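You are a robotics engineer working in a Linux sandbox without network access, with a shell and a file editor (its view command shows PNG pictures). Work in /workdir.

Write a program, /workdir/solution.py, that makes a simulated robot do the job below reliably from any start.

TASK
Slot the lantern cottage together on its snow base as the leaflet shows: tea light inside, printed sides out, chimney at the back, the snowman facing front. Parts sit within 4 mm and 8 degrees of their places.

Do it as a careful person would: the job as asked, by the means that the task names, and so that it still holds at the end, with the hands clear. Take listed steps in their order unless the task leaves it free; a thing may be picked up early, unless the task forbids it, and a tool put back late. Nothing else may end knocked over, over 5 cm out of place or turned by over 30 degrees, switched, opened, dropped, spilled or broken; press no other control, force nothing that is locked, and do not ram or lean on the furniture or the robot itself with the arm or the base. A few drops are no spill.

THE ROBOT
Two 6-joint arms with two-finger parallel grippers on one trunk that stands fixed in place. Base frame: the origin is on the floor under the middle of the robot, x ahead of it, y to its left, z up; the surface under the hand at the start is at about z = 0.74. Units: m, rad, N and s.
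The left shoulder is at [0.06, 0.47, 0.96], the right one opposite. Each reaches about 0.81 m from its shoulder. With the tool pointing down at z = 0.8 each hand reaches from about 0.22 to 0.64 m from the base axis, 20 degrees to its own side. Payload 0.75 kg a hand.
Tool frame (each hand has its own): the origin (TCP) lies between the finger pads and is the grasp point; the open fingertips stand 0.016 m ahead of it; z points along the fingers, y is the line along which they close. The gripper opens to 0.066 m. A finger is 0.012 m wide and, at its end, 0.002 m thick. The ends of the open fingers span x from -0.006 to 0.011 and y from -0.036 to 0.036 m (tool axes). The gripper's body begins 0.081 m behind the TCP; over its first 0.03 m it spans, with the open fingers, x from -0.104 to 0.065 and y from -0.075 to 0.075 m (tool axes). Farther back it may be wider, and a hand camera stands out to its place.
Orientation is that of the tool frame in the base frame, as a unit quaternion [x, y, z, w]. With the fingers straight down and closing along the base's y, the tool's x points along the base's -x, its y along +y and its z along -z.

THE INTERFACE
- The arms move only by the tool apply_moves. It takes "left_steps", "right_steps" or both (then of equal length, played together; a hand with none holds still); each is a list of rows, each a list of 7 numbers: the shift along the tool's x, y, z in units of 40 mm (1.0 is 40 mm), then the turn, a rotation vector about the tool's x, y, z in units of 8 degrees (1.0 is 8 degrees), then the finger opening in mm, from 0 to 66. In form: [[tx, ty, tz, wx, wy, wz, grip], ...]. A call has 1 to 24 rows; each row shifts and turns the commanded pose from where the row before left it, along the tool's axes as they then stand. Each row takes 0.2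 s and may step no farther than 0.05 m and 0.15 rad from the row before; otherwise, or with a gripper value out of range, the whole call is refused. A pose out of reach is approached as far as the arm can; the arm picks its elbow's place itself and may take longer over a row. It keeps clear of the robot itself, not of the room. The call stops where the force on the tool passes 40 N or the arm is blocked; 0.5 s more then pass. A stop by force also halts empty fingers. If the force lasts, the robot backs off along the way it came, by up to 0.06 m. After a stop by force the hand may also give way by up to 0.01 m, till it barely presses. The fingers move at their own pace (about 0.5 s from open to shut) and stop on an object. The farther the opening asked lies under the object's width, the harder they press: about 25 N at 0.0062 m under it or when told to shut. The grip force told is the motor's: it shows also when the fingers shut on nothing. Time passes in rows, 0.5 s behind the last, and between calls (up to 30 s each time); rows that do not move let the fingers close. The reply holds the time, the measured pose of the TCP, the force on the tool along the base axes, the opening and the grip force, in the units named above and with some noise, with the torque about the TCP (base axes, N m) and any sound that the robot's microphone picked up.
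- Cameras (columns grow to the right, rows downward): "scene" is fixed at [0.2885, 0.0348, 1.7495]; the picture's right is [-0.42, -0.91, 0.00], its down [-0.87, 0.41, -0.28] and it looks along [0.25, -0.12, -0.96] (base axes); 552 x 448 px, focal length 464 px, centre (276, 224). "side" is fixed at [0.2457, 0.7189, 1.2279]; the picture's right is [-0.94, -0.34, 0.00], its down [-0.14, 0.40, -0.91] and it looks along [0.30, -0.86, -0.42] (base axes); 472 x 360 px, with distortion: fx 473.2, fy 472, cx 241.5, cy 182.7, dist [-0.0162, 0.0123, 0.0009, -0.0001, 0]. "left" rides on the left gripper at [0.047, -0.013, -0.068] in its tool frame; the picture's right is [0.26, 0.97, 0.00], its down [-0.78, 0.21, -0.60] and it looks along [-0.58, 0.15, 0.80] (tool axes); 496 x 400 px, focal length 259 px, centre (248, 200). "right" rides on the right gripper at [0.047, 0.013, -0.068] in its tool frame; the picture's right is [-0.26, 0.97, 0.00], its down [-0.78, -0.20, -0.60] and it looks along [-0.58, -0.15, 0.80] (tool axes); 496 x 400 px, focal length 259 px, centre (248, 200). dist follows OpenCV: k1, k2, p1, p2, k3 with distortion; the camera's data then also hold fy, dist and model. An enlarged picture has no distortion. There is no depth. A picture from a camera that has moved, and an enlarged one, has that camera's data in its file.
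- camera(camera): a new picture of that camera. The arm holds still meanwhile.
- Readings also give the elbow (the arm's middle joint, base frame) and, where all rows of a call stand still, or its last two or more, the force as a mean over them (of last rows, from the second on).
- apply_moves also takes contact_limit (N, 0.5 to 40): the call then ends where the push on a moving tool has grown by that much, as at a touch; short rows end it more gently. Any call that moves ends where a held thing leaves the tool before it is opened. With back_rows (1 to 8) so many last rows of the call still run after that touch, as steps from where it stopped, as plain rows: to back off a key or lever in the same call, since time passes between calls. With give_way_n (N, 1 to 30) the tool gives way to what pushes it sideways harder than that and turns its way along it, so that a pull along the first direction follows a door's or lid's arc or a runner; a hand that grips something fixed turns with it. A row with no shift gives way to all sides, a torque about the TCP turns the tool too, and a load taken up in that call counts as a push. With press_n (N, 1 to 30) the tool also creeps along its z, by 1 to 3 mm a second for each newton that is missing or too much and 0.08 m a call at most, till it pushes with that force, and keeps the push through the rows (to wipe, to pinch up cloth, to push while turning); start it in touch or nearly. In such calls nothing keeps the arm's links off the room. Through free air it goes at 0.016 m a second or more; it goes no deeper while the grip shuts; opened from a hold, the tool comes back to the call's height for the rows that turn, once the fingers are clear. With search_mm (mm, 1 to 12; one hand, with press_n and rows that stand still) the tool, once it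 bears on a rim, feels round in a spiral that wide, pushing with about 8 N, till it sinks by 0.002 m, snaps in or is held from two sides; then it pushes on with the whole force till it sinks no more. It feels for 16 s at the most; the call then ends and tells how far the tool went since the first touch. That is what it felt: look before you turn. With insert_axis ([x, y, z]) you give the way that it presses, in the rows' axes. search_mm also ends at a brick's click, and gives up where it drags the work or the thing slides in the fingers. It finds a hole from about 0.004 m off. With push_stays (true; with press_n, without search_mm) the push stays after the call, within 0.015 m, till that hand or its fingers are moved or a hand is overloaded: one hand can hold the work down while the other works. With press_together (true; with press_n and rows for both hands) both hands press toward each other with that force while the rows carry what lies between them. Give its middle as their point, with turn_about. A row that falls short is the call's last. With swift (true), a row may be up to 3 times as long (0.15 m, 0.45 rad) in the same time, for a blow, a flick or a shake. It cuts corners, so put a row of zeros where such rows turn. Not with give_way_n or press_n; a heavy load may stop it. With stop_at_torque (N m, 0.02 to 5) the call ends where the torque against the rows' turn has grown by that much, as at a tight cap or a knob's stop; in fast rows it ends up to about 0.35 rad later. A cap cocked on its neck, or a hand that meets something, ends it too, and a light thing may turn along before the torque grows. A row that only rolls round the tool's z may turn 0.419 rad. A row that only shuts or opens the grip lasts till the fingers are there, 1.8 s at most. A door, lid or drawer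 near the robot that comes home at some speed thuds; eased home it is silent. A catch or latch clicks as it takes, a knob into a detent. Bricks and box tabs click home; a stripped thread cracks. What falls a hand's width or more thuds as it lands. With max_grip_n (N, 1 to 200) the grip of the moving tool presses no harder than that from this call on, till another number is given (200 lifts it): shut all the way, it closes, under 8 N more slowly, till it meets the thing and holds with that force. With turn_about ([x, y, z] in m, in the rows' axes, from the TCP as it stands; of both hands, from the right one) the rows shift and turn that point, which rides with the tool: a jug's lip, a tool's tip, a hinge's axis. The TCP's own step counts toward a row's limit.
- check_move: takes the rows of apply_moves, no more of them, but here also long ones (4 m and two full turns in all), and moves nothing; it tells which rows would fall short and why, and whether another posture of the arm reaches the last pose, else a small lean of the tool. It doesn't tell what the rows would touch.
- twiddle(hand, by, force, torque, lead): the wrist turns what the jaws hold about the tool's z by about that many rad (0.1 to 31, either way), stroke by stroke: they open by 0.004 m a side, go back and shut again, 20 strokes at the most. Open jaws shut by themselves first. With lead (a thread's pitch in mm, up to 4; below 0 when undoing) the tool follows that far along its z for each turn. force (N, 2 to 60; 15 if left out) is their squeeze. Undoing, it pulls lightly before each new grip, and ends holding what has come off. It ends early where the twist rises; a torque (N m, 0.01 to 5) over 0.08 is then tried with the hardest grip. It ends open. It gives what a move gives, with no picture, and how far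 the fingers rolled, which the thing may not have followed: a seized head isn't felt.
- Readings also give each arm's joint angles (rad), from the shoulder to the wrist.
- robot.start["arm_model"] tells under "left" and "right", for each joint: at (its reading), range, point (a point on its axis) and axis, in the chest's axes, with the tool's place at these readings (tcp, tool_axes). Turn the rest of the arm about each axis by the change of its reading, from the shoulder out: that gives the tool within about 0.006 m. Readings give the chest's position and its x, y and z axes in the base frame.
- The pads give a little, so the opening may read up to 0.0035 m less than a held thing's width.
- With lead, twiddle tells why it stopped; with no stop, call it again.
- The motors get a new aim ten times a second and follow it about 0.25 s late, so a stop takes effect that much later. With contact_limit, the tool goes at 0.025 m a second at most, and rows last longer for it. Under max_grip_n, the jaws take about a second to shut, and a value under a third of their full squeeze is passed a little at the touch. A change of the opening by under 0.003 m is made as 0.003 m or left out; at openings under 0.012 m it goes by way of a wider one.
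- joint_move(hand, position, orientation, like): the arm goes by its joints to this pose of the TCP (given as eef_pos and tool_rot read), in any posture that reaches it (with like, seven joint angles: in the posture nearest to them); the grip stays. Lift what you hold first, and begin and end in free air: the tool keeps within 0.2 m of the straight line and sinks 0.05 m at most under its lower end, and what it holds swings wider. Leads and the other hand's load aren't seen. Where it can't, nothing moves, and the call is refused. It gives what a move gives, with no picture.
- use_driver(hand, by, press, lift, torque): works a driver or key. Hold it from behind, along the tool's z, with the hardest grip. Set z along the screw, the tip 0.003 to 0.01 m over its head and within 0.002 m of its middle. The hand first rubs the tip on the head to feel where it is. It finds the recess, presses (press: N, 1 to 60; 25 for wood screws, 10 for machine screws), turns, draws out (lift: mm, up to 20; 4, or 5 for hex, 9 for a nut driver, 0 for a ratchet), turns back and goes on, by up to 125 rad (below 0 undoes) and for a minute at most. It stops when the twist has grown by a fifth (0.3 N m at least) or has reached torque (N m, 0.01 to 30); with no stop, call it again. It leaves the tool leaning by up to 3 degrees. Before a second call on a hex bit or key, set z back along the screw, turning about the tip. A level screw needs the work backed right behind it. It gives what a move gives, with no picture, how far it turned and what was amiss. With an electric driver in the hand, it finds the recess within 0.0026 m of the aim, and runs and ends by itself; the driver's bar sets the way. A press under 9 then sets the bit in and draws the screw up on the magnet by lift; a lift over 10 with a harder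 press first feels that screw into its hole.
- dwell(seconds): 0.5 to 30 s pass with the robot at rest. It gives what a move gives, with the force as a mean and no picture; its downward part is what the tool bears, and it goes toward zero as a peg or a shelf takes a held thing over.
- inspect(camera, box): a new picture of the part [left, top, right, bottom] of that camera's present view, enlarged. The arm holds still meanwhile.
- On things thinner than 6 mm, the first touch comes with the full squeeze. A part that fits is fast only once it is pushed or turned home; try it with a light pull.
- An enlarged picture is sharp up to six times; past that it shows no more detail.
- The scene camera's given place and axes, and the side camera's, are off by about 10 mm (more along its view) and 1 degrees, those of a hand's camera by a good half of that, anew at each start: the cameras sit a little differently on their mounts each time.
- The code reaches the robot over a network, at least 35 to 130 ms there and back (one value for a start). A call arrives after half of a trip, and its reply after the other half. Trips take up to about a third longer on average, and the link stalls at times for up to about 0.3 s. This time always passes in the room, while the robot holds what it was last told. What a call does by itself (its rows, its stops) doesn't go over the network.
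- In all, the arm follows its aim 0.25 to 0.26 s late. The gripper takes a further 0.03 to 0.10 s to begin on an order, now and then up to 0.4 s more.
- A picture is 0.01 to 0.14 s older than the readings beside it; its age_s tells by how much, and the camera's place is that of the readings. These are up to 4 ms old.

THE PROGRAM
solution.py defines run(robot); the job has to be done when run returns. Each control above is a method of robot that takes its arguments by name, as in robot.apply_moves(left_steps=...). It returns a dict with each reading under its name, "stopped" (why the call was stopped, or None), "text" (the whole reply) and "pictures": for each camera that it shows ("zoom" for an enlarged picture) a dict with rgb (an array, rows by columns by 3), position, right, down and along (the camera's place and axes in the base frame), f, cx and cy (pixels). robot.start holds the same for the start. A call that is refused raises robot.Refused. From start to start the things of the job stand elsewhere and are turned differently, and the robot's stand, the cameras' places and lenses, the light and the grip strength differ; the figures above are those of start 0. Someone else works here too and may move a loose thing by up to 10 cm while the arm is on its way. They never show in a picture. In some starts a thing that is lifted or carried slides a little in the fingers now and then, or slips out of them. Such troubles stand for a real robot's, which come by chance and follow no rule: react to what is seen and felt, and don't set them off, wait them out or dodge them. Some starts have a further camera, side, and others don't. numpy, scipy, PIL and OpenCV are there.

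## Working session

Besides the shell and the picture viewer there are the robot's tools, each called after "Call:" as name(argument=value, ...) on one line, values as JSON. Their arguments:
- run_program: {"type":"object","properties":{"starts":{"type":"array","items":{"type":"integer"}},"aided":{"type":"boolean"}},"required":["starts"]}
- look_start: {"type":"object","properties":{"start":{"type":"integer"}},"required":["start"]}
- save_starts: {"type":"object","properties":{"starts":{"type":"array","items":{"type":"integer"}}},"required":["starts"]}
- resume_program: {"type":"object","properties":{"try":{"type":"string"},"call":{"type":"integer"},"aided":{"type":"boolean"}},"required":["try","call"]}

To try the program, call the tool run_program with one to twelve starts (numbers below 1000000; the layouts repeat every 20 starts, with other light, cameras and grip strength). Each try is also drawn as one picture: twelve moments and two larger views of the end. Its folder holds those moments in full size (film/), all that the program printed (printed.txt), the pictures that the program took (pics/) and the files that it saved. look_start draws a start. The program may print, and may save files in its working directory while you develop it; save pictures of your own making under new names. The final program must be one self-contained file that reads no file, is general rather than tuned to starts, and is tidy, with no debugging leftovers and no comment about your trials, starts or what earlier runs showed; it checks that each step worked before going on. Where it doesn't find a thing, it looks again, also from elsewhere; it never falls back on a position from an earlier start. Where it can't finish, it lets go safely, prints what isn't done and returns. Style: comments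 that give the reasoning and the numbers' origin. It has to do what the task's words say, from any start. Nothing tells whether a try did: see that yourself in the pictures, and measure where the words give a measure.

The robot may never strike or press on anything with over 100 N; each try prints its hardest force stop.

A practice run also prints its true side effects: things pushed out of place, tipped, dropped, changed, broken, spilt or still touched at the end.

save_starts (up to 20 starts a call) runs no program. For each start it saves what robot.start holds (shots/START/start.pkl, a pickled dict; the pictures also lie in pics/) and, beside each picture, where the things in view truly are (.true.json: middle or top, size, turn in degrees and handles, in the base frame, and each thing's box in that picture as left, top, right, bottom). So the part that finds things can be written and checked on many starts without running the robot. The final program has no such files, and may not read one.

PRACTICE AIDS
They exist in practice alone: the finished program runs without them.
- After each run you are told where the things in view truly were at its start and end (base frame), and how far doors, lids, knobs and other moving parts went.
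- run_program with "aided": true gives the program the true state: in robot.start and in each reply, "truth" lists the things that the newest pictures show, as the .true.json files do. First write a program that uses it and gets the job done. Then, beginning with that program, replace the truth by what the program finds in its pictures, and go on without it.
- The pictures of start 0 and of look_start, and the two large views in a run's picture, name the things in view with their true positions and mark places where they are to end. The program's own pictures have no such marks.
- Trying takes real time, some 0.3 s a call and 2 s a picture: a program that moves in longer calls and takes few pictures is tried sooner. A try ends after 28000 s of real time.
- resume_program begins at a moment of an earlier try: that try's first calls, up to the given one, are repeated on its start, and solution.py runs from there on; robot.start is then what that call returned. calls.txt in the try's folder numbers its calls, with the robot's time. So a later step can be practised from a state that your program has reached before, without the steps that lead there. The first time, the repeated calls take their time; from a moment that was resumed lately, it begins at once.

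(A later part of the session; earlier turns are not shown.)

Call:
run_program(starts=[5,6,8,14,15,19,42,51,53,56,57,58], aided=true)

```text
start 5: the program ran to its end; ended at 658 s after 395 calls; force stops 0; side effects: none; picture: runs/032_start5/film.png
truly, at the start (base frame, m): back gable middle [0.55, 0.245, 0.807], turned -90.0 degrees; door gable middle [0.55, 0.14, 0.807], turned -90.0 degrees; side wall middle [0.47, 0.245, 0.788], turned -90.0 degrees; side wall middle [0.47, 0.15, 0.788], turned -90.0 degrees; tall fir foot middle [0.55, -0.225, 0.786], turned -90.0 degrees; tall fir top middle [0.55, -0.32, 0.801], turned -90.0 degrees; short fir foot middle [0.47, -0.225, 0.78], turned -90.0 degrees; short fir top middle [0.47, -0.32, 0.791], turned -90.0 degrees; picket fence middle [0.38, -0.23, 0.774], turned -90.0 degrees; snowman middle [0.38, -0.32, 0.783], turned -90.0 degrees; battery tea light middle [0.365, 0.125, 0.767], turned 90.0 degrees; snowy roof middle [0.361, 0.226, 0.78], turned -112.0 degrees; chimney middle [0.345, -0.11, 0.768], turned -90.0 degrees; snow base middle [0.47, -0.04, 0.759], turned -90.0 degrees; blue project board middle [0.45, -0.04, 0.751], turned -90.0 degrees
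truly, at the end (base frame, m): back gable middle [0.516, -0.046, 0.809], turned 90.0 degrees; door gable middle [0.453, -0.046, 0.809], turned -90.0 degrees; side wall middle [0.484, -0.006, 0.79], turned 180.0 degrees; side wall middle [0.484, -0.087, 0.79], turned 0.0 degrees; tall fir foot middle [0.484, 0.042, 0.788], turned -90.0 degrees; tall fir top middle [0.484, 0.043, 0.812], turned -1.0 degrees; short fir foot middle [0.474, -0.134, 0.782], turned -90.0 degrees; short fir top middle [0.473, -0.133, 0.802], turned -1.0 degrees; picket fence middle [0.405, 0.015, 0.776], turned -90.0 degrees; snowman middle [0.407, -0.1, 0.785], turned -90.0 degrees; battery tea light middle [0.485, -0.047, 0.781], turned 164.0 degrees; snowy roof middle [0.484, -0.046, 0.849], turned -90.0 degrees; chimney middle [0.507, -0.046, 0.885], turned 0.0 degrees
c395 PRINT The cottage is built.
{'apply_moves': 1729, 'camera': 166, 'inspect': 52} placed 13 real 2105 cpu 123 sim 658 calls 395 pics 112

start 6: the program ran to its end; ended at 663 s after 390 calls; force stops 0; side effects: none; picture: runs/032_start6/film.png
truly, at the start (base frame, m): back gable middle [0.55, 0.245, 0.807], turned -90.0 degrees; door gable middle [0.55, 0.14, 0.807], turned -90.0 degrees; side wall middle [0.47, 0.245, 0.788], turned -90.0 degrees; side wall middle [0.47, 0.15, 0.788], turned -90.0 degrees; tall fir foot middle [0.55, -0.225, 0.786], turned -90.0 degrees; tall fir top middle [0.55, -0.32, 0.801], turned -90.0 degrees; short fir foot middle [0.47, -0.225, 0.78], turned -90.0 degrees; short fir top middle [0.47, -0.32, 0.791], turned -90.0 degrees; picket fence middle [0.38, -0.23, 0.774], turned -90.0 degrees; snowman middle [0.38, -0.32, 0.783], turned -90.0 degrees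; battery tea light middle [0.365, 0.125, 0.767], turned 90.0 degrees; snowy roof middle [0.4, 0.237, 0.78], turned -105.0 degrees; chimney middle [0.345, -0.11, 0.768], turned -90.0 degrees; snow base middle [0.47, -0.04, 0.759], turned -90.0 degrees; blue project board middle [0.45, -0.04, 0.751], turned -90.0 degrees; leaflet middle [0.729, 0.059, 0.873], turned -89.0 degrees
truly, at the end (base frame, m): back gable middle [0.512, -0.041, 0.809], turned 91.0 degrees; door gable middle [0.449, -0.042, 0.809], turned -89.0 degrees; side wall middle [0.48, -0.001, 0.79], turned -179.0 degrees; side wall middle [0.481, -0.082, 0.79], turned 0.0 degrees; tall fir foot middle [0.479, 0.046, 0.788], turned -89.0 degrees; tall fir top middle [0.479, 0.046, 0.812], turned 0.0 degrees; short fir foot middle [0.471, -0.13, 0.782], turned -90.0 degrees; short fir top middle [0.471, -0.13, 0.802], turned 1.0 degrees; picket fence middle [0.4, 0.018, 0.776], turned -89.0 degrees; snowman middle [0.404, -0.097, 0.785], turned -90.0 degrees; battery tea light middle [0.48, -0.042, 0.781], turned 135.0 degrees; snowy roof middle [0.481, -0.041, 0.849], turned -89.0 degrees; chimney middle [0.505, -0.041, 0.885], turned 1.0 degrees
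c125 regfail 33; c390 PRINT The cottage is built.
{'apply_moves': 1750, 'camera': 167, 'inspect': 46} placed 13 real 2112 cpu 120 sim 662 calls 390 pics 108

start 8: the program ran to its end; ended at 694 s after 427 calls; force stops 0; side effects: none; picture: runs/032_start8/film.png
truly, at the start (base frame, m): back gable middle [0.55, 0.245, 0.807], turned -90.0 degrees; door gable middle [0.55, 0.14, 0.807], turned -90.0 degrees; side wall middle [0.47, 0.245, 0.788], turned -90.0 degrees; side wall middle [0.47, 0.15, 0.788], turned -90.0 degrees; tall fir foot middle [0.55, -0.225, 0.786], turned -90.0 degrees; tall fir top middle [0.55, -0.32, 0.801], turned -90.0 degrees; short fir foot middle [0.47, -0.225, 0.78], turned -90.0 degrees; short fir top middle [0.47, -0.32, 0.791], turned -90.0 degrees; picket fence middle [0.38, -0.23, 0.774], turned -90.0 degrees; snowman middle [0.38, -0.32, 0.783], turned -90.0 degrees; battery tea light middle [0.383, 0.122, 0.767], turned -103.0 degrees; snowy roof middle [0.37, 0.23, 0.78], turned -90.0 degrees; chimney middle [0.345, -0.11, 0.768], turned -90.0 degrees; snow base middle [0.47, -0.04, 0.759], turned -90.0 degrees; blue project board middle [0.45, -0.04, 0.751], turned -90.0 degrees; leaflet middle [0.704, 0.024, 0.873], turned -90.0 degrees
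truly, at the end (base frame, m): back gable middle [0.516, -0.039, 0.809], turned 91.0 degrees; door gable middle [0.453, -0.04, 0.809], turned -89.0 degrees; side wall middle [0.484, 0.001, 0.79], turned -179.0 degrees; side wall middle [0.486, -0.081, 0.79], turned 1.0 degrees; tall fir foot middle [0.484, 0.048, 0.788], turned -90.0 degrees; tall fir top middle [0.483, 0.048, 0.812], turned 0.0 degrees; short fir foot middle [0.476, -0.128, 0.782], turned -89.0 degrees; short fir top middle [0.476, -0.128, 0.802], turned 1.0 degrees; picket fence middle [0.404, 0.019, 0.776], turned -89.0 degrees; snowman middle [0.409, -0.096, 0.785], turned -89.0 degrees; battery tea light middle [0.485, -0.041, 0.781], turned -59.0 degrees; snowy roof middle [0.484, -0.04, 0.849], turned -89.0 degrees; chimney middle [0.508, -0.039, 0.885], turned 1.0 degrees; folded red t-shirt middle [0.445, 0.655, 0.771], turned -89.0 degrees; folded red t-shirt middle [0.455, 0.659, 0.75], turned -91.0 degrees
c160 seat TROUBLE the right wall doesn't go in; c160 PRINT right wall: the right wall doesn't go in; c427 PRINT The cottage is built.
{'apply_moves': 1840, 'camera': 158, 'inspect': 61} placed 13 real 2204 cpu 119 sim 694 calls 427 pics 114

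start 14: the program ran to its end; ended at 699 s after 407 calls; force stops 0; side effects: none; picture: runs/032_start14/film.png
truly, at the start (base frame, m): back gable middle [0.55, 0.195, 0.807], turned -90.0 degrees; door gable middle [0.55, 0.09, 0.807], turned -90.0 degrees; side wall middle [0.47, 0.195, 0.788], turned -90.0 degrees; side wall middle [0.47, 0.1, 0.788], turned -90.0 degrees; tall fir foot middle [0.55, -0.275, 0.786], turned -90.0 degrees; tall fir top middle [0.55, -0.37, 0.801], turned -90.0 degrees; short fir foot middle [0.47, -0.275, 0.78], turned -90.0 degrees; short fir top middle [0.47, -0.37, 0.791], turned -90.0 degrees; picket fence middle [0.38, -0.28, 0.774], turned -90.0 degrees; snowman middle [0.38, -0.37, 0.783], turned -90.0 degrees; battery tea light middle [0.373, 0.086, 0.767], turned -86.0 degrees; snowy roof middle [0.316, 0.187, 0.775], turned 160.0 degrees; chimney middle [0.345, -0.16, 0.768], turned -90.0 degrees; snow base middle [0.47, -0.09, 0.759], turned -90.0 degrees; blue project board middle [0.45, -0.09, 0.751], turned -90.0 degrees
truly, at the end (base frame, m): back gable middle [0.512, -0.087, 0.809], turned 90.0 degrees; door gable middle [0.449, -0.087, 0.809], turned -89.0 degrees; side wall middle [0.48, -0.046, 0.79], turned -180.0 degrees; side wall middle [0.481, -0.127, 0.79], turned 0.0 degrees; tall fir foot middle [0.48, 0.001, 0.788], turned -90.0 degrees; tall fir top middle [0.48, 0.001, 0.812], turned 0.0 degrees; short fir foot middle [0.471, -0.174, 0.782], turned -90.0 degrees; short fir top middle [0.471, -0.175, 0.802], turned 2.0 degrees; picket fence middle [0.4, -0.027, 0.776], turned -90.0 degrees; snowman middle [0.404, -0.142, 0.785], turned -90.0 degrees; battery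 tea light middle [0.481, -0.087, 0.781], turned -66.0 degrees; snowy roof middle [0.479, -0.087, 0.849], turned -90.0 degrees; chimney middle [0.503, -0.086, 0.885], turned -90.0 degrees; blue project board middle [0.435, -0.086, 0.751], turned -90.0 degrees; snow base middle [0.456, -0.087, 0.759], turned -90.0 degrees
c407 PRINT The cottage is built.
{'apply_moves': 1733, 'camera': 163, 'inspect': 48} placed 13 real 2090 cpu 118 sim 698 calls 407 pics 112

start 15: the program ran to its end; ended at 697 s after 426 calls; force stops 0; side effects: none; picture: runs/032_start15/film.png
truly, at the start (base frame, m): back gable middle [0.6, 0.195, 0.807], turned -90.0 degrees; door gable middle [0.6, 0.09, 0.807], turned -90.0 degrees; side wall middle [0.52, 0.195, 0.788], turned -90.0 degrees; side wall middle [0.52, 0.1, 0.788], turned -90.0 degrees; tall fir foot middle [0.6, -0.275, 0.786], turned -90.0 degrees; tall fir top middle [0.6, -0.37, 0.801], turned -90.0 degrees; short fir foot middle [0.52, -0.275, 0.78], turned -90.0 degrees; short fir top middle [0.52, -0.37, 0.791], turned -90.0 degrees; picket fence middle [0.43, -0.28, 0.774], turned -90.0 degrees; snowman middle [0.43, -0.37, 0.783], turned -90.0 degrees; battery tea light middle [0.415, 0.075, 0.767], turned 90.0 degrees; snowy roof middle [0.382, 0.186, 0.775], turned -172.0 degrees; chimney middle [0.395, -0.16, 0.768], turned -90.0 degrees; blue project board middle [0.5, -0.09, 0.751], turned -90.0 degrees; snow base middle [0.52, -0.09, 0.759], turned -90.0 degrees
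truly, at the end (base frame, m): back gable middle [0.561, -0.09, 0.809], turned 90.0 degrees; door gable middle [0.498, -0.09, 0.809], turned -90.0 degrees; side wall middle [0.53, -0.05, 0.79], turned 180.0 degrees; side wall middle [0.53, -0.131, 0.79], turned 0.0 degrees; tall fir foot middle [0.529, -0.002, 0.788], turned -89.0 degrees; tall fir top middle [0.529, -0.002, 0.812], turned 1.0 degrees; short fir foot middle [0.52, -0.178, 0.782], turned -89.0 degrees; short fir top middle [0.52, -0.178, 0.803], turned 1.0 degrees; picket fence middle [0.45, -0.03, 0.776], turned -90.0 degrees; snowman middle [0.453, -0.145, 0.785], turned -90.0 degrees; battery tea light middle [0.53, -0.09, 0.781], turned 165.0 degrees; snowy roof middle [0.528, -0.09, 0.849], turned -90.0 degrees; chimney middle [0.552, -0.09, 0.885], turned -90.0 degrees; folded red t-shirt middle [0.495, 0.605, 0.771], turned -89.0 degrees; folded red t-shirt middle [0.505, 0.609, 0.75], turned -91.0 degrees
c129 regfail 33; c130 regfail 34; c131 regfail 35; c131 seat TROUBLE the board isn't seen where it should be; c131 PRINT right wall: the board isn't seen where it should be; c426 PRINT The cottage is built.
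{'apply_moves': 1769, 'camera': 169, 'inspect': 46} placed 13 real 2130 cpu 122 sim 697 calls 426 pics 118

start 19: the program ran to its end; ended at 669 s after 392 calls; force stops 0; side effects: none; picture: runs/032_start19/film.png
truly, at the start (base frame, m): back gable middle [0.5, 0.195, 0.807], turned -90.0 degrees; door gable middle [0.5, 0.09, 0.807], turned -90.0 degrees; side wall middle [0.42, 0.195, 0.788], turned -90.0 degrees; side wall middle [0.42, 0.1, 0.788], turned -90.0 degrees; tall fir foot middle [0.5, -0.275, 0.786], turned -90.0 degrees; tall fir top middle [0.5, -0.37, 0.801], turned -90.0 degrees; short fir foot middle [0.42, -0.275, 0.78], turned -90.0 degrees; short fir top middle [0.42, -0.37, 0.791], turned -90.0 degrees; picket fence middle [0.33, -0.28, 0.774], turned -90.0 degrees; snowman middle [0.33, -0.37, 0.783], turned -90.0 degrees; battery tea light middle [0.315, 0.075, 0.767], turned 90.0 degrees; snowy roof middle [0.352, 0.191, 0.78], turned 107.0 degrees; chimney middle [0.295, -0.16, 0.768], turned -90.0 degrees; snow base middle [0.42, -0.09, 0.759], turned -90.0 degrees; blue project board middle [0.4, -0.09, 0.751], turned -90.0 degrees; leaflet middle [0.698, -0.068, 0.873], turned -100.0 degrees
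truly, at the end (base frame, m): back gable middle [0.463, -0.094, 0.809], turned 91.0 degrees; door gable middle [0.4, -0.095, 0.809], turned -89.0 degrees; side wall middle [0.431, -0.054, 0.79], turned -179.0 degrees; side wall middle [0.432, -0.135, 0.79], turned 0.0 degrees; tall fir foot middle [0.43, -0.007, 0.788], turned -89.0 degrees; tall fir top middle [0.43, -0.007, 0.812], turned 0.0 degrees; short fir foot middle [0.422, -0.182, 0.782], turned -90.0 degrees; short fir top middle [0.422, -0.183, 0.802], turned 0.0 degrees; picket fence middle [0.351, -0.035, 0.776], turned -89.0 degrees; snowman middle [0.354, -0.15, 0.785], turned -90.0 degrees; battery tea light middle [0.432, -0.095, 0.781], turned 141.0 degrees; snowy roof middle [0.43, -0.094, 0.849], turned -89.0 degrees; chimney middle [0.454, -0.094, 0.885], turned -179.0 degrees; snow base middle [0.406, -0.094, 0.759], turned -89.0 degrees; blue project board middle [0.386, -0.094, 0.751], turned -89.0 degrees
c392 PRINT The cottage is built.
{'apply_moves': 1665, 'camera': 163, 'inspect': 53} placed 13 real 2027 cpu 114 sim 669 calls 392 pics 108

start 42: the program ran to its end; ended at 1151 s after 659 calls; force stops 0; side effects: none; picture: runs/032_start42/film.png
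truly, at the start (base frame, m): back gable middle [0.55, 0.195, 0.807], turned -90.0 degrees; door gable middle [0.55, 0.09, 0.807], turned -90.0 degrees; side wall middle [0.47, 0.195, 0.788], turned -90.0 degrees; side wall middle [0.47, 0.1, 0.788], turned -90.0 degrees; tall fir foot middle [0.55, -0.275, 0.786], turned -90.0 degrees; tall fir top middle [0.55, -0.37, 0.801], turned -90.0 degrees; short fir foot middle [0.47, -0.275, 0.78], turned -90.0 degrees; short fir top middle [0.47, -0.37, 0.791], turned -90.0 degrees; picket fence middle [0.38, -0.28, 0.774], turned -90.0 degrees; snowman middle [0.38, -0.37, 0.783], turned -90.0 degrees; battery tea light middle [0.365, 0.075, 0.767], turned 90.0 degrees; snowy roof middle [0.37, 0.18, 0.78], turned -90.0 degrees; chimney middle [0.29, -0.15, 0.754], turned 92.0 degrees; snow base middle [0.47, -0.09, 0.759], turned -90.0 degrees; blue project board middle [0.45, -0.09, 0.751], turned -90.0 degrees; leaflet middle [0.73, -0.04, 0.873], turned -95.0 degrees
truly, at the end (base frame, m): back gable middle [0.469, 0.377, 0.807], turned -90.0 degrees; door gable middle [0.324, 0.091, 0.765], turned -90.0 degrees; side wall middle [0.389, 0.376, 0.788], turned -90.0 degrees; side wall middle [0.391, 0.281, 0.789], turned -90.0 degrees; tall fir foot middle [0.473, -0.093, 0.786], turned -90.0 degrees; tall fir top middle [0.473, -0.188, 0.801], turned -90.0 degrees; short fir foot middle [0.393, -0.094, 0.78], turned -90.0 degrees; short fir top middle [0.393, -0.189, 0.791], turned -90.0 degrees; picket fence middle [0.303, -0.1, 0.774], turned -90.0 degrees; snowman middle [0.303, -0.19, 0.783], turned -90.0 degrees; battery tea light middle [0.417, 0.09, 0.781], turned 167.0 degrees; snowy roof middle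 [0.289, 0.36, 0.78], turned -90.0 degrees; chimney middle [0.272, 0.058, 0.758], turned 91.0 degrees; folded red t-shirt middle [0.445, 0.605, 0.771], turned -89.0 degrees; folded red t-shirt middle [0.455, 0.609, 0.75], turned -91.0 degrees; snow base middle [0.391, 0.091, 0.759], turned -90.0 degrees
s nowhere to be seen; c562 PRINT door gable: the door gable is nowhere to be seen; c582 find TROUBLE the door gable is nowhere to be seen; c582 PRINT door gable: the door gable is nowhere to be seen; c582 PRINT door gable: the door gable doesn't get to its place; c582 PRINT the door gable doesn't get to its place; c602 find TROUBLE the door gable is nowhere to be seen; c602 PRINT door gable: the door gable is nowhere to be seen; c622 find TROUBLE the door gable is nowhere to be seen; c622 PRINT door gable: the door gable is nowhere to be seen; c642 find TROUBLE the door gable is nowhere to be seen; c642 PRINT door gable: the door gable is nowhere to be seen; c656 EXC RuntimeError('time cap')
{'apply_moves': 2033, 'camera': 460, 'inspect': 25} placed 1 real 2819 cpu 266 sim 1150 calls 656 pics 581

start 51: the program ran to its end; ended at 639 s after 380 calls; force stops 0; side effects: none; picture: runs/032_start51/film.png
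truly, at the start (base frame, m): back gable middle [0.55, 0.245, 0.807], turned -90.0 degrees; door gable middle [0.55, 0.14, 0.807], turned -90.0 degrees; side wall middle [0.47, 0.245, 0.788], turned -90.0 degrees; side wall middle [0.47, 0.15, 0.788], turned -90.0 degrees; tall fir foot middle [0.55, -0.225, 0.786], turned -90.0 degrees; tall fir top middle [0.55, -0.32, 0.801], turned -90.0 degrees; short fir foot middle [0.47, -0.225, 0.78], turned -90.0 degrees; short fir top middle [0.47, -0.32, 0.791], turned -90.0 degrees; picket fence middle [0.38, -0.23, 0.774], turned -90.0 degrees; snowman middle [0.38, -0.32, 0.783], turned -90.0 degrees; battery tea light middle [0.365, 0.125, 0.767], turned 90.0 degrees; snowy roof middle [0.37, 0.23, 0.78], turned -90.0 degrees; chimney middle [0.336, -0.148, 0.758], turned -176.0 degrees; snow base middle [0.47, -0.04, 0.759], turned -90.0 degrees; blue project board middle [0.45, -0.04, 0.751], turned -90.0 degrees; leaflet middle [0.715, 0.019, 0.873], turned -87.0 degrees
truly, at the end (base frame, m): back gable middle [0.512, -0.045, 0.809], turned 89.0 degrees; door gable middle [0.449, -0.044, 0.809], turned -90.0 degrees; side wall middle [0.48, -0.004, 0.79], turned 180.0 degrees; side wall middle [0.48, -0.085, 0.79], turned -1.0 degrees; tall fir foot middle [0.481, 0.044, 0.788], turned -91.0 degrees; tall fir top middle [0.48, 0.044, 0.812], turned -1.0 degrees; short fir foot middle [0.47, -0.133, 0.782], turned -90.0 degrees; short fir top middle [0.47, -0.133, 0.802], turned 0.0 degrees; picket fence middle [0.401, 0.016, 0.776], turned -90.0 degrees; snowman middle [0.402, -0.099, 0.785], turned -90.0 degrees; battery tea light middle [0.481, -0.046, 0.781], turned 102.0 degrees; snowy roof middle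 [0.479, -0.044, 0.849], turned -90.0 degrees; chimney middle [0.503, -0.044, 0.885], turned 180.0 degrees
c251 regfail 71; c380 PRINT The cottage is built.
{'apply_moves': 1596, 'camera': 160, 'inspect': 47} placed 13 real 1949 cpu 115 sim 639 calls 380 pics 108

start 53: the program ran to its end; ended at 1152 s after 715 calls; force stops 0; side effects: none; picture: runs/032_start53/film.png
truly, at the start (base frame, m): back gable middle [0.6, 0.245, 0.807], turned -90.0 degrees; door gable middle [0.6, 0.14, 0.807], turned -90.0 degrees; side wall middle [0.52, 0.245, 0.788], turned -90.0 degrees; side wall middle [0.52, 0.15, 0.788], turned -90.0 degrees; tall fir foot middle [0.6, -0.225, 0.786], turned -90.0 degrees; tall fir top middle [0.6, -0.32, 0.801], turned -90.0 degrees; short fir foot middle [0.52, -0.225, 0.78], turned -90.0 degrees; short fir top middle [0.52, -0.32, 0.791], turned -90.0 degrees; picket fence middle [0.43, -0.23, 0.774], turned -90.0 degrees; snowman middle [0.43, -0.32, 0.783], turned -90.0 degrees; battery tea light middle [0.415, 0.125, 0.767], turned 90.0 degrees; snowy roof middle [0.42, 0.23, 0.78], turned -90.0 degrees; chimney middle [0.395, -0.11, 0.768], turned -90.0 degrees; folded red t-shirt middle [0.495, 0.656, 0.771], turned -89.0 degrees; folded red t-shirt middle [0.505, 0.66, 0.75], turned -91.0 degrees; blue project board middle [0.5, -0.04, 0.751], turned -90.0 degrees
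truly, at the end (base frame, m): back gable middle [0.467, 0.094, 0.809], turned 89.0 degrees; door gable middle [0.399, 0.095, 0.809], turned -91.0 degrees; side wall middle [0.432, 0.134, 0.79], turned 179.0 degrees; side wall middle [0.43, 0.054, 0.79], turned -1.0 degrees; tall fir foot middle [0.482, -0.092, 0.786], turned -91.0 degrees; tall fir top middle [0.48, -0.187, 0.801], turned -91.0 degrees; short fir foot middle [0.402, -0.091, 0.78], turned -91.0 degrees; short fir top middle [0.4, -0.186, 0.791], turned -91.0 degrees; picket fence middle [0.312, -0.094, 0.774], turned -91.0 degrees; snowman middle [0.31, -0.184, 0.783], turned -91.0 degrees; battery tea light middle [0.431, 0.093, 0.781], turned 166.0 degrees; snowy roof middle [0.311, 0.366, 0.78], turned -91.0 degrees; chimney middle [0.279, 0.027, 0.768], turned -91.0 degrees; snow base middle [0.406, 0.095, 0.759], turned -91.0 degrees; blue project board middle [0.386, 0.095, 0.751], turned -91.0 degrees; folded red t-shirt middle [0.495, 0.656, 0.771], turned -89.0 degrees
e left wall is nowhere to be seen; c616 find TROUBLE the left wall is nowhere to be seen; c616 PRINT left wall: the left wall is nowhere to be seen; c636 find TROUBLE the left wall is nowhere to be seen; c636 PRINT left wall: the left wall is nowhere to be seen; c656 find TROUBLE the left wall is nowhere to be seen; c656 PRINT left wall: the left wall is nowhere to be seen; c676 find TROUBLE the left wall is nowhere to be seen; c676 PRINT left wall: the left wall is nowhere to be seen; c696 find TROUBLE the left wall is nowhere to be seen; c696 PRINT left wall: the left wall is nowhere to be seen; c696 PRINT left wall: the left wall doesn't get to its place; c712 EXC RuntimeError('time cap')
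{'apply_moves': 2286, 'camera': 398, 'inspect': 35} placed 4 real 2983 cpu 238 sim 1151 calls 712 pics 541

start 56: the program ran to its end; ended at 374 s after 220 calls; force stops 0; side effects: none; picture: runs/032_start56/film.png
truly, at the start (base frame, m): back gable middle [0.55, 0.195, 0.807], turned -90.0 degrees; door gable middle [0.55, 0.09, 0.807], turned -90.0 degrees; side wall middle [0.47, 0.195, 0.788], turned -90.0 degrees; side wall middle [0.47, 0.1, 0.788], turned -90.0 degrees; tall fir foot middle [0.55, -0.275, 0.786], turned -90.0 degrees; tall fir top middle [0.55, -0.37, 0.801], turned -90.0 degrees; short fir foot middle [0.47, -0.275, 0.78], turned -90.0 degrees; short fir top middle [0.47, -0.37, 0.791], turned -90.0 degrees; picket fence middle [0.38, -0.28, 0.774], turned -90.0 degrees; snowman middle [0.38, -0.37, 0.783], turned -90.0 degrees; battery tea light middle [0.365, 0.075, 0.767], turned 90.0 degrees; snowy roof middle [0.317, -0.034, 0.78], turned 73.0 degrees; chimney middle [0.345, -0.16, 0.768], turned -90.0 degrees; snow base middle [0.47, -0.09, 0.759], turned -90.0 degrees; blue project board middle [0.45, -0.09, 0.751], turned -90.0 degrees; leaflet middle [0.747, -0.114, 0.873], turned -100.0 degrees
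truly, at the end (base frame, m): back gable middle [0.51, -0.086, 0.809], turned 91.0 degrees; door gable middle [0.446, -0.087, 0.809], turned -89.0 degrees; side wall middle [0.478, -0.046, 0.79], turned -179.0 degrees; side wall middle [0.478, -0.127, 0.79], turned 1.0 degrees; tall fir foot middle [0.535, -0.271, 0.786], turned -89.0 degrees; tall fir top middle [0.535, -0.366, 0.801], turned -89.0 degrees; short fir foot middle [0.454, -0.272, 0.78], turned -89.0 degrees; short fir top middle [0.454, -0.367, 0.792], turned -89.0 degrees; picket fence middle [0.365, -0.278, 0.774], turned -89.0 degrees; snowman middle [0.366, -0.368, 0.783], turned -90.0 degrees; battery tea light middle [0.479, -0.087, 0.781], turned 137.0 degrees; snowy roof middle [0.299, -0.032, 0.78], turned 74.0 degrees; chimney middle [0.328, -0.158, 0.768], turned -91.0 degrees; folded red t-shirt middle [0.445, 0.605, 0.771], turned -89.0 degrees; folded red t-shirt middle [0.455, 0.609, 0.75], turned -91.0 degrees; blue project board middle [0.433, -0.087, 0.751], turned -89.0 degrees
ing it to its place; c200 PRINT roof: the left arm can't bring it to its place; c200 PRINT roof: the left arm can't bring it to its place; c200 PRINT the roof doesn't get to its place; c203 PRINT roof: the left arm can't bring it to its place; c203 PRINT roof: the left arm can't bring it to its place; c203 PRINT roof: the left arm can't bring it to its place; c203 PRINT roof: the left arm can't bring it to its place; c203 PRINT roof: the left arm can't bring it to its place; c203 PRINT roof: the left arm can't bring it to its place; c203 PRINT the roof doesn't get to its place; c220 PRINT Not in place: roof, chimney, tall fir foot, short fir foot, tall fir top, short fir top, snowman, fence.
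{'apply_moves': 1188, 'camera': 106, 'inspect': 39} placed 5 real 1436 cpu 82 sim 374 calls 220 pics 60

start 57: the program ran to its end; ended at 705 s after 417 calls; force stops 0; side effects: none; picture: runs/032_start57/film.png
truly, at the start (base frame, m): back gable middle [0.65, 0.245, 0.807], turned -90.0 degrees; door gable middle [0.65, 0.14, 0.807], turned -90.0 degrees; side wall middle [0.57, 0.245, 0.788], turned -90.0 degrees; side wall middle [0.57, 0.15, 0.788], turned -90.0 degrees; tall fir foot middle [0.65, -0.225, 0.786], turned -90.0 degrees; tall fir top middle [0.65, -0.32, 0.801], turned -90.0 degrees; short fir foot middle [0.57, -0.225, 0.78], turned -90.0 degrees; short fir top middle [0.57, -0.32, 0.791], turned -90.0 degrees; picket fence middle [0.48, -0.23, 0.774], turned -90.0 degrees; snowman middle [0.48, -0.32, 0.783], turned -90.0 degrees; battery tea light middle [0.465, 0.125, 0.767], turned 90.0 degrees; snowy roof middle [0.417, 0.224, 0.775], turned -4.0 degrees; chimney middle [0.445, -0.11, 0.768], turned -90.0 degrees; blue project board middle [0.55, -0.04, 0.751], turned -90.0 degrees; snow base middle [0.57, -0.04, 0.759], turned -90.0 degrees
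truly, at the end (base frame, m): back gable middle [0.615, -0.044, 0.809], turned 90.0 degrees; door gable middle [0.552, -0.044, 0.809], turned -90.0 degrees; side wall middle [0.584, -0.004, 0.79], turned 180.0 degrees; side wall middle [0.584, -0.085, 0.79], turned 0.0 degrees; tall fir foot middle [0.584, 0.044, 0.788], turned -91.0 degrees; tall fir top middle [0.584, 0.044, 0.813], turned -1.0 degrees; short fir foot middle [0.573, -0.132, 0.782], turned -91.0 degrees; short fir top middle [0.573, -0.132, 0.802], turned -1.0 degrees; picket fence middle [0.504, 0.017, 0.776], turned -90.0 degrees; snowman middle [0.507, -0.099, 0.785], turned -90.0 degrees; battery tea light middle [0.584, -0.043, 0.781], turned 48.0 degrees; snowy roof middle [0.583, -0.044, 0.849], turned -90.0 degrees; chimney middle [0.607, -0.043, 0.885], turned 180.0 degrees
c131 regfail 33; c417 PRINT The cottage is built.
{'apply_moves': 1798, 'camera': 159, 'inspect': 44} placed 13 real 2133 cpu 116 sim 705 calls 417 pics 112

start 58: the program ran to its end; ended at 77 s after 25 calls; force stops 0; side effects: none; picture: runs/032_start58/film.png
truly, at the start (base frame, m): back gable middle [0.6, 0.245, 0.807], turned -90.0 degrees; door gable middle [0.6, 0.14, 0.807], turned -90.0 degrees; side wall middle [0.52, 0.245, 0.788], turned -90.0 degrees; side wall middle [0.52, 0.15, 0.788], turned -90.0 degrees; tall fir foot middle [0.6, -0.225, 0.786], turned -90.0 degrees; tall fir top middle [0.6, -0.32, 0.801], turned -90.0 degrees; short fir foot middle [0.52, -0.225, 0.78], turned -90.0 degrees; short fir top middle [0.52, -0.32, 0.791], turned -90.0 degrees; picket fence middle [0.43, -0.23, 0.774], turned -90.0 degrees; snowman middle [0.43, -0.32, 0.783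], turned -90.0 degrees; battery tea light middle [0.409, 0.131, 0.767], turned -119.0 degrees; snowy roof middle [0.42, 0.23, 0.78], turned -90.0 degrees; chimney middle [0.348, -0.126, 0.752], turned -14.0 degrees; blue project board middle [0.5, -0.04, 0.751], turned -90.0 degrees; snow base middle [0.52, -0.04, 0.759], turned -90.0 degrees
truly, at the end (base frame, m): back gable middle [0.6, 0.245, 0.807], turned -90.0 degrees; door gable middle [0.6, 0.14, 0.807], turned -90.0 degrees; side wall middle [0.52, 0.245, 0.788], turned -90.0 degrees; side wall middle [0.52, 0.15, 0.788], turned -90.0 degrees; tall fir foot middle [0.6, -0.225, 0.786], turned -90.0 degrees; tall fir top middle [0.6, -0.32, 0.801], turned -90.0 degrees; short fir foot middle [0.52, -0.225, 0.78], turned -90.0 degrees; short fir top middle [0.52, -0.32, 0.791], turned -90.0 degrees; picket fence middle [0.43, -0.23, 0.774], turned -90.0 degrees; snowman middle [0.43, -0.32, 0.783], turned -90.0 degrees; battery tea light middle [0.409, 0.131, 0.767], turned -119.0 degrees; snowy roof middle [0.42, 0.23, 0.78], turned -90.0 degrees; chimney middle [0.348, -0.126, 0.752], turned -14.0 degrees; folded red t-shirt middle [0.495, 0.655, 0.771], turned -89.0 degrees; folded red t-shirt middle [0.505, 0.659, 0.75], turned -91.0 degrees
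t on the board; c23 PRINT chimney: no hand can put it on the board; c23 PRINT chimney: no hand can put it on the board; c23 PRINT the chimney doesn't get to its place; c23 PRINT chimney: no hand can put it on the board; c23 PRINT chimney: no hand can put it on the board; c23 PRINT chimney: no hand can put it on the board; c23 PRINT chimney: no hand can put it on the board; c23 PRINT chimney: no hand can put it on the board; c23 PRINT chimney: no hand can put it on the board; c23 PRINT the chimney doesn't get to its place; c25 PRINT Not in place: tea light, door gable, back gable, right wall, left wall, roof, chimney, tall fir foot, short fir foot, tall fir top, short fir top, snowman, fence.
{'apply_moves': 205, 'camera': 17, 'inspect': 18} placed 0 real 333 cpu 64 sim 76 calls 25 pics 9
```

```bash
cd /workdir; grep -n "" runs/032_start42/trace.txt | sed -n 1,175p | cut -c1-200
```

```text
1:  locate_board c0 [480. -90. 750.   0.   0.   0.]
2:  travel c1 l to [-167.  200.  250.] err [ 0.2  0.   3.4 -0.3 -0.2  0.2] t4
3:  set_grip c2 l 66 -> 66.0
4:  set_grip c4 l 36 -> 36.0
5:  set_grip c6 l 12 -> 12.0
6:  calibrate c7 True [ 38.6  -5.2 -55.8]
7:  #0 c8 l z1.0 ok 0.85/175 dh [-7.5 -6.8 -2.3  0.9 -2.  -0.2]
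8:  #1 c8 search roof True [-100.   270.4   30. ] [-0.0, 0.0, 1.0] 0
9:  #2 c8 search tea light True [-104.5  164.9   16.5] [-0.0, 0.0, 1.0] 0
10:  travel c9 r to [-177.  -90.  250.] err [ 0.7  0.5  3.2  0.3 -0.4  0.1] t20
11:  set_grip c10 r 66 -> 66.0
12:  set_grip c12 r 36 -> 36.0
13:  set_grip c14 r 12 -> 12.0
14:  calibrate c15 True [ 42.4  17.  -63.3]
15:  #3 c16 r z1.0 ok 0.85/307 dh [-3.   5.8 -1.1 -1.  -0.5 -0.9]
16:  #4 c17 search chimney False [-135.  -80.    5.] [0.0, 0.0, 1.0] 0
17:find c17 t23 chimney
18:  travel c18 r to [-177.  -80.  250.] err [-0.7 -2.  -2.4 -0.3  0.2 -0.2] t28
19:  #5 c19 r z1.0 ok 0.84/374 dh [ 0.6  0.5  0.1  0.  -0.2 -0. ]
20:  #6 c20 search chimney False [-135.  -80.    5.] [0.0, 0.0, 1.0] 0
21:  travel c21 r to [-192. -150.  250.] err [-0.6  2.5  4.5  0.5 -0.3  0.3] t33
22:  #7 c22 r z1.0 ok 0.88/374 dh [ 0.5 -0.  -0.1  0.   0.  -0. ]
23:  #8 c23 search chimney True [-180.8  -59.4    4.6] [-0.0, -0.0, -1.0] -178
24:grasp c23 t33 chimney lean 35
25:  travel c24 l to [-178.   534.4  229.3] err [-1.1 -2.2  2.6 -0.9 -0.9 -0.2] t42
26:  travel c26 r to [-148.4  -57.9   45.8] err [ 1.1 -2.3 -3.6 -0.3  0.2 -0.1] t50
27:  #9 c27 r z1.0 ok 0.91/140 dh [ 6.3 -0.1 -3.3  0.  -1.4  0. ] | chimney 0.84/26 [ 0.6 -0.7 -0.3  0.2  0.4  1.2]
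28:  set_grip c29 r 0 -> 15.0
29:  #10 c31 r z1.0 ok 1.00/61 dh [-0.4  0.3 -0.4  0.  -0.1  0. ] | chimney 0.74/23 [-0.5  0.1  0.  -0.   0.2  0. ]
30:set_down c31 t56 chimney [-120.   -30.    14.2]
31:  travel c33 r to [-116.4  -30.1   40.7] err [ 0.3  0.4  3.4  0.2 -0.  -0. ] t64
32:  #11 c34 r z1.0 ok 0.94/180 dh [-0.2 -0.9 -1.5  0.3 -0.  -0.5] | chimney 0.92/24 [ 0.1  0.   0.1 -0.   0.8 -0. ]
33:  sink c36 5.4 -> [-117.   -31.9   20. ] F [-3.1 -6.6  6.4]
34:let_go c36 t68 err [ 164.7   32.2  121.9    0.2 -110.3    0.4]
35:  set_grip c37 r 28 -> 28.0
36:find c38 t72 chimney
37:  travel c40 r to [-158.   -31.6  250. ] err [-1.3  0.6  0.4  0.3 -0.3  0.4] t79
38:  #12 c41 r z1.0 ok 0.79/386 dh [ 0.3  0.4  0.8 -0.1  0.4  0.4]
39:  #13 c42 search chimney True [-119.   -31.4    8. ] [1.0, 0.0, 0.0] 12
40:slide c42 t79 [395.9  91.4 751.   -0.    0.   -0.4]
41:  travel c43 r to [ -90. -280.   95.] err [ 1.5  3.8  4.5  0.4 -0.4  0.1] t88
42:  #14 c44 r z1.0 ok 0.91/371 dh [ 1.2  1.  -0.8  0.4  0.6 -0.2]
43:  travel c45 l to [ -0.  331.   87.1] err [-3.8 -0.8 -4.8  0.1  0.8 -0.2] t93
44:  #15 c46 l z1.0 ok 0.77/337 dh [ 6.7 -3.3  2.6 -0.1  1.4  0.5]
45:  #16 c56 l z1.0 ok 0.72/319 dh [-0.4  1.  -0.6  0.1  0.2 -0. ]
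46:  #17 c57 r z1.0 ok 0.89/401 dh [-0.7  0.3 -0.4 -0.   0.1  0. ]
47:  slide c57 board [397.4  88.6 752.2   0.1  -0.1  -0.1]
48:grasp c57 t111 tea light lean 0
49:  travel c58 l to [-104.5  164.9   68. ] err [ 4.7 -1.7  3.5 -0.1 -1.3 -0. ] t122
50:  #18 c59 l z1.0 ok 0.88/142 dh [ 1.3  0.4 -0.9  0.1 -0.1  0.1] | tea light 0.96/53 [-0.6  0.2  0.1 -0.   0.  -1.2]
51:  settle c62 True [ 1.9 -1.9 -0.2] [ 0.3 -0.3  0. ]
52:  set_grip c63 l 0 -> 34.0
53:  #19 c65 l z1.0 ok 0.87/139 dh [ 0.2 -0.2 -0.2  0.1 -0.1 -0. ] | tea light 0.84/58 [ 0.3  0.2  0.8 -0.1  0.   0. ]
54:seat c65 t131 tea light [25.   0.1 14.5]
55:  travel c66 l to [25.1 -0.  53.5] err [ 1.2  3.7 -2.7  0.9  0.2  0.3] t135
56:  #20 c67 l z1.0 ok 0.98/276 dh [ 0.3 -2.1  0.8 -0.1 -0.4 -0.2] | tea light 0.80/48 [ 0.2  0.2  0.2  0.3 -0.5  0. ]
57:  #21 c69 l z1.0 ok 0.97/285 dh [ 0.   0.1 -0.  -0.1 -0.1  0.2] | tea light 0.81/47 [-0.  -0.  -0.1  0.1 -0.3  0. ]
58:  settle c72 True [ 1.9 -1.6  0.4] [-1.   0.6 -0.8] [-0.8  0.3  0.2]
59:  sink c73 8.3 -> [25.9 -0.9 15. ] F [-6.1  7.6  5.1]
60:let_go c73 t143 err [-0.8  1.  -0.5 -0.3 -0.5 -0.4]
61:  set_grip c75 l 48 -> 48.0
62:  #22 c77 l z1.0 ok 0.93/397 dh [ 0.5 -0.  -0.2 -0.1  0.   0.2] | tea light 0.84/31 [-0.5 -1.3  0.3 -0.3  0.5 -0. ]
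63:  sits c77 tea light True [-0.8  0.5 -0.3  0.6  0.2  0. ]
64:grasp c77 t148 door gable lean 0
65:  travel c78 l to [ 80. 192. 137.] err [-0.5  0.6  2.2 -0.6 -0.  -0.1] t152
66:  #23 c79 l z1.0 ok 0.78/288 dh [-0.4  0.  -0.4 -0.1  0.1 -0. ] | door gable 0.86/37 [ 0.1  0.   0.   0.  -0.2  0. ]
67:  settle c81 True [ 1.4 -0.1  0. ]
68:  set_grip c82 l 0 -> 2.0
69:  #24 c84 l z1.0 ok 0.67/122 dh [ 0.1 -0.2 -0.3  0.   0.   0. ] | door gable 0.72/34 [ 0.5 -0.2  0.2 -0.1 -0.3  0.1]
70:seat c84 t160 door gable [-6.  -0.1 14.5]
71:  travel c85 l to [ -6.2  11.9 115.1] err [ 2.1 -1.1  4.   0.1 -0.7 -0.1] t164
72:  #25 c86 l z1.0 ok 0.91/210 dh [ 0.2  0.1  1.   0.1 -0.   0.1] | door gable 0.53/24 [-0.1 -0.1 -0.   0.   0.1  0. ]
73:  #26 c88 l z2.5 ok 0.78/98 dh [0.  1.  1.4 0.1 0.  0.1] | door gable 0.68/65 [ 1.5  0.1 -2.   0.6 -0.9  0.3]
74:  settle c91 True [-0.3 -0.8 -1.7] [0.4 1.4 2.2] [-0.7 -0.  -1.6]
75:  sink c92 9.0 -> [-7.7  0.3 10.3] F [-5.2  6.4  1.5]
76:  sink c93 6.3 -> [-4.4 -1.3 10.2] F [-7.   8.   8.1]
77:let_go c94 t176 err [ 0.1  0.2 -4.9 -0.2 -0.3 -0.2]
78:  set_grip c96 l 15 -> 15.0
79:  #27 c98 l z1.0 ok 0.80/269 dh [ 0.5 -0.  -1.1 -0.  -0.1  0. ] | door gable 0.00/0 [ 0.   0.   0.  -0.   4.6 -0. ]
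80:grasp c98 t180 door gable lean 0
81:  travel c99 l to [ -6.   12.1 138.5] err [ 0.5  0.2  2.  -0.2 -0.4 -0.1] t183
82:  #28 c100 l z1.0 ok 0.81/316 dh [-0.1 -0.  -0.4  0.  -0.1  0. ] | door gable 0.04/2 [-0.  -0.   0.   0.   4.2  0. ]
83:*** grasp TROUBLE the door gable isn't where it was
84:*** PRINT door gable: the door gable isn't where it was
85:recover c100 t183 door gable lost=True
86:find c102 t187 door gable
87:  travel c103 l to [-48.2   0.  250. ] err [-1.  -1.3 -1.9 -0.1  0.2 -0.1] t191
88:  #29 c104 l z1.0 ok 0.81/333 dh [ 1.9  0.2 -0.6 -0.1  0.2 -0.1]
89:  #30 c104 search door gable False [-6.2  0.  58. ] [0.0, 0.0, 1.0] 0
90:  travel c105 l to [-62.   0. 250.] err [ 1.2  0.5  2.7  0.3 -0.  -0. ] t194
91:  #31 c106 l z1.0 ok 0.82/327 dh [ 0.  -0.3  0.5  0.   0.   0. ]
92:  #32 c106 search door gable False [-6.2  0.  58. ] [0.0, 0.0, 1.0] 0
93:  travel c107 l to [ 48.   0. 250.] err [ 1.1  0.9 -0.4  0.2  0.   0.1] t196
94:  #33 c108 l z1.0 ok 0.84/303 dh [-0.1 -0.4  0.2  0.1 -0.  -0. ]
95:  #34 c108 search door gable False [-6.2  0.  58. ] [0.0, 0.0, 1.0] 0
96:  travel c109 l to [-192.    0.  250.] err [-0.9  0.6  0.6 -0.7 -0.2 -0. ] t201
97:  #35 c110 l z1.0 ok 0.82/358 dh [ 0.   0.2 -0.5  0.1  0.   0. ]
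98:  #36 c110 search door gable False [-6.2  0.  58. ] [0.0, 0.0, 1.0] 0
99:  travel c111 l to [-62. 300. 250.] err [-1.1 -0.1  1.7 -0.8 -0.1 -0.2] t206
100:  #37 c112 l z1.0 ok 0.76/230 dh [ 0.5  0.7  0.2 -0.2  0.   0.1]
101:  #38 c112 search door gable False [-6.2  0.  58. ] [0.0, 0.0, 1.0] 0
102:  travel c113 r to [ -62. -300.  250.] err [-0.6 -0.7  0.2  0.3  0.1 -0. ] t210
103:  #39 c114 r z1.0 ok 0.87/251 dh [ 0.9  1.3 -0.1 -0.4  0.3 -0.1]
104:  #40 c114 search door gable False [-6.2  0.  58. ] [0.0, 0.0, 1.0] 0
105:  travel c115 l to [ 48. 300. 250.] err [-1.7  0.4 -4.2 -0.2  0.7 -0. ] t213
106:  #41 c116 l z1.0 ok 0.81/176 dh [-0.2 -0.4  0.3 -0.1  0.  -0. ]
107:  #42 c116 search door gable False [-6.2  0.  58. ] [0.0, 0.0, 1.0] 0
108:  travel c117 r to [  48. -300.  250.] err [ 1.2  1.8 -2.6  0.3  0.2 -0.2] t215
109:  #43 c118 r z1.0 ok 0.88/192 dh [ 0.1 -0.6 -0.3  0.2 -0.  -0. ]
110:  #44 c118 search door gable False [-6.2  0.  58. ] [0.0, 0.0, 1.0] 0
111:  travel c119 l to [-192.  300.  250.] err [ 1.2  1.1  4.8 -0.3 -1.4  0.4] t219
112:  #45 c120 l z1.0 ok 0.85/273 dh [ 0.1 -0.2  0.5  0.1  0.  -0. ]
113:  #46 c120 search door gable False [-6.2  0.  58. ] [0.0, 0.0, 1.0] 0
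114:  travel c121 r to [-192. -300.  250.] err [ 0.5 -1.4  3.6  0.4 -0.5 -0.3] t223
115:  #47 c122 r z1.0 ok 0.89/272 dh [ 0.5  1.1  0.5 -0.1  0.1 -0.1]
116:  #48 c122 search door gable False [-6.2  0.  58. ] [0.0, 0.0, 1.0] 0
117:*** find TROUBLE the door gable is nowhere to be seen
118:*** PRINT door gable: the door gable is nowhere to be seen
119:recover c122 t223 door gable lost=False
120:find c122 t223 door gable
121:  travel c123 l to [-48.2   0.  250. ] err [-1.9 -3.  -7.2  0.7  0.  -0.1] t228
122:  #49 c124 l z1.0 ok 0.81/323 dh [-0.1 -0.3 -0.  -0.   0.  -0.1]
123:  #50 c124 search door gable False [-6.2  0.  58. ] [0.0, 0.0, 1.0] 0
124:  travel c125 l to [-62.   0. 250.] err [-0.1 -1.6 -0.6  0.5 -0.2 -0.2] t230
125:  #51 c126 l z1.0 ok 0.80/320 dh [-0.2 -0.1  0.1 -0.   0.  -0. ]
126:  #52 c126 search door gable False [-6.2  0.  58. ] [0.0, 0.0, 1.0] 0
127:  travel c127 l to [ 48.   0. 250.] err [ 0.3  2.7 -1.1  0.3  0.3  0.1] t233
128:  #53 c128 l z1.0 ok 0.82/295 dh [-0.3  0.   0.1 -0.  -0.   0. ]
129:  #54 c128 search door gable False [-6.2  0.  58. ] [0.0, 0.0, 1.0] 0
130:  travel c129 l to [-192.    0.  250.] err [-0.3 -1.7  2.2 -0.5 -0.2 -0.1] t237
131:  #55 c130 l z1.0 ok 0.85/356 dh [ 0.2 -0.  -0.5  0.2  0.1  0. ]
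132:  #56 c130 search door gable False [-6.2  0.  58. ] [0.0, 0.0, 1.0] 0
133:  travel c131 l to [-62. 300. 250.] err [-1.6  0.8  0.4 -0.8 -0.1  0.2] t242
134:  #57 c132 l z1.0 ok 0.75/224 dh [ 0.5  0.6  0.4 -0.2  0.   0.1]
135:  #58 c132 search door gable False [-6.2  0.  58. ] [0.0, 0.0, 1.0] 0
136:  travel c133 r to [ -62. -300.  250.] err [-1.4  0.3 -1.8 -0.4  0.1  0.3] t244
137:  #59 c134 r z1.0 ok 0.88/243 dh [-0.3 -0.5 -0.4  0.1 -0.   0. ]
138:  #60 c134 search door gable False [-6.2  0.  58. ] [0.0, 0.0, 1.0] 0
139:  travel c135 l to [ 48. 300. 250.] err [-1.7  0.4 -6.2 -0.1  0.7  0.1] t247
140:  #61 c136 l z1.0 ok 0.84/182 dh [-0.1 -0.2 -0.  -0.  -0.  -0.1]
141:  #62 c136 search door gable False [-6.2  0.  58. ] [0.0, 0.0, 1.0] 0
142:  travel c137 r to [  48. -300.  250.] err [-0.7 -0.7 -2.7 -0.3  0.4  0.2] t249
143:  #63 c138 r z1.0 ok 0.88/193 dh [-0.  -0.3 -0.4  0.1 -0.1  0.1]
144:  #64 c138 search door gable False [-6.2  0.  58. ] [0.0, 0.0, 1.0] 0
145:  travel c139 l to [-192.  300.  250.] err [ 1.   0.8  6.5 -0.3 -1.4 -0.1] t253
146:  #65 c140 l z1.0 ok 0.79/271 dh [ 0.2 -0.1  0.4  0.1  0.   0. ]
147:  #66 c140 search door gable False [-6.2  0.  58. ] [0.0, 0.0, 1.0] 0
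148:  travel c141 r to [-192. -300.  250.] err [ 3.2  1.   4.6  0.8 -0.7 -0.5] t256
149:  #67 c142 r z1.0 ok 0.91/288 dh [ 0.6  0.6  0.5 -0.   0.2  0. ]
150:  #68 c142 search door gable False [-6.2  0.  58. ] [0.0, 0.0, 1.0] 0
151:*** find TROUBLE the door gable is nowhere to be seen
152:*** PRINT door gable: the door gable is nowhere to be seen
153:recover c142 t256 door gable lost=False
154:find c142 t256 door gable
155:  travel c143 l to [-48.2   0.  250. ] err [-1.9 -1.  -5.3  1.1  0.1 -0.1] t261
156:  #69 c144 l z1.0 ok 0.80/316 dh [-0.1 -0.4  0.4 -0.   0.  -0. ]
157:  #70 c144 search door gable False [-6.2  0.  58. ] [0.0, 0.0, 1.0] 0
158:  travel c145 l to [-62.   0. 250.] err [-1.3 -2.  -2.9  0.6  0.1 -0.1] t264
159:  #71 c146 l z1.0 ok 0.79/315 dh [-0.1 -0.1 -0.3 -0.1  0.   0. ]
160:  #72 c146 search door gable False [-6.2  0.  58. ] [0.0, 0.0, 1.0] 0
161:  travel c147 l to [ 48.   0. 250.] err [1.2 0.3 1.  0.1 0.2 0.4] t266
162:  #73 c148 l z1.0 ok 0.82/305 dh [-0.1  0.2 -0.2 -0.  -0.   0. ]
163:  #74 c148 search door gable False [-6.2  0.  58. ] [0.0, 0.0, 1.0] 0
164:  travel c149 l to [-192.    0.  250.] err [ 0.6  2.3  0.5 -0.2 -0.4 -0.4] t271
165:  #75 c150 l z1.0 ok 0.80/361 dh [ 0.4  0.1 -0.4  0.2  0.1 -0. ]
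166:  #76 c150 search door gable False [-6.2  0.  58. ] [0.0, 0.0, 1.0] 0
167:  travel c151 l to [-62. 300. 250.] err [-2.1 -0.6 -1.1 -0.9 -0.3  0.5] t278
168:  #77 c152 l z1.0 ok 0.77/227 dh [ 0.7  0.7 -0.1 -0.2  0.   0.2]
169:  #78 c152 search door gable False [-6.2  0.  58. ] [0.0, 0.0, 1.0] 0
170:  travel c153 r to [ -62. -300.  250.] err [-1.7 -0.3 -5.3 -0.2  0.3  0.5] t282
171:  #79 c154 r z1.0 ok 0.89/245 dh [-0.2 -0.5 -0.1  0.  -0.  -0. ]
172:  #80 c154 search door gable False [-6.2  0.  58. ] [0.0, 0.0, 1.0] 0
173:  travel c155 l to [ 48. 300. 250.] err [-2.   0.4 -5.4 -0.2  0.8 -0.2] t284
174:  #81 c156 l z1.0 ok 0.82/178 dh [-0.5 -0.3  0.4 -0.1  0.  -0.1]
175:  #82 c156 search door gable False [-6.2  0.  58. ] [0.0, 0.0, 1.0] 0
```

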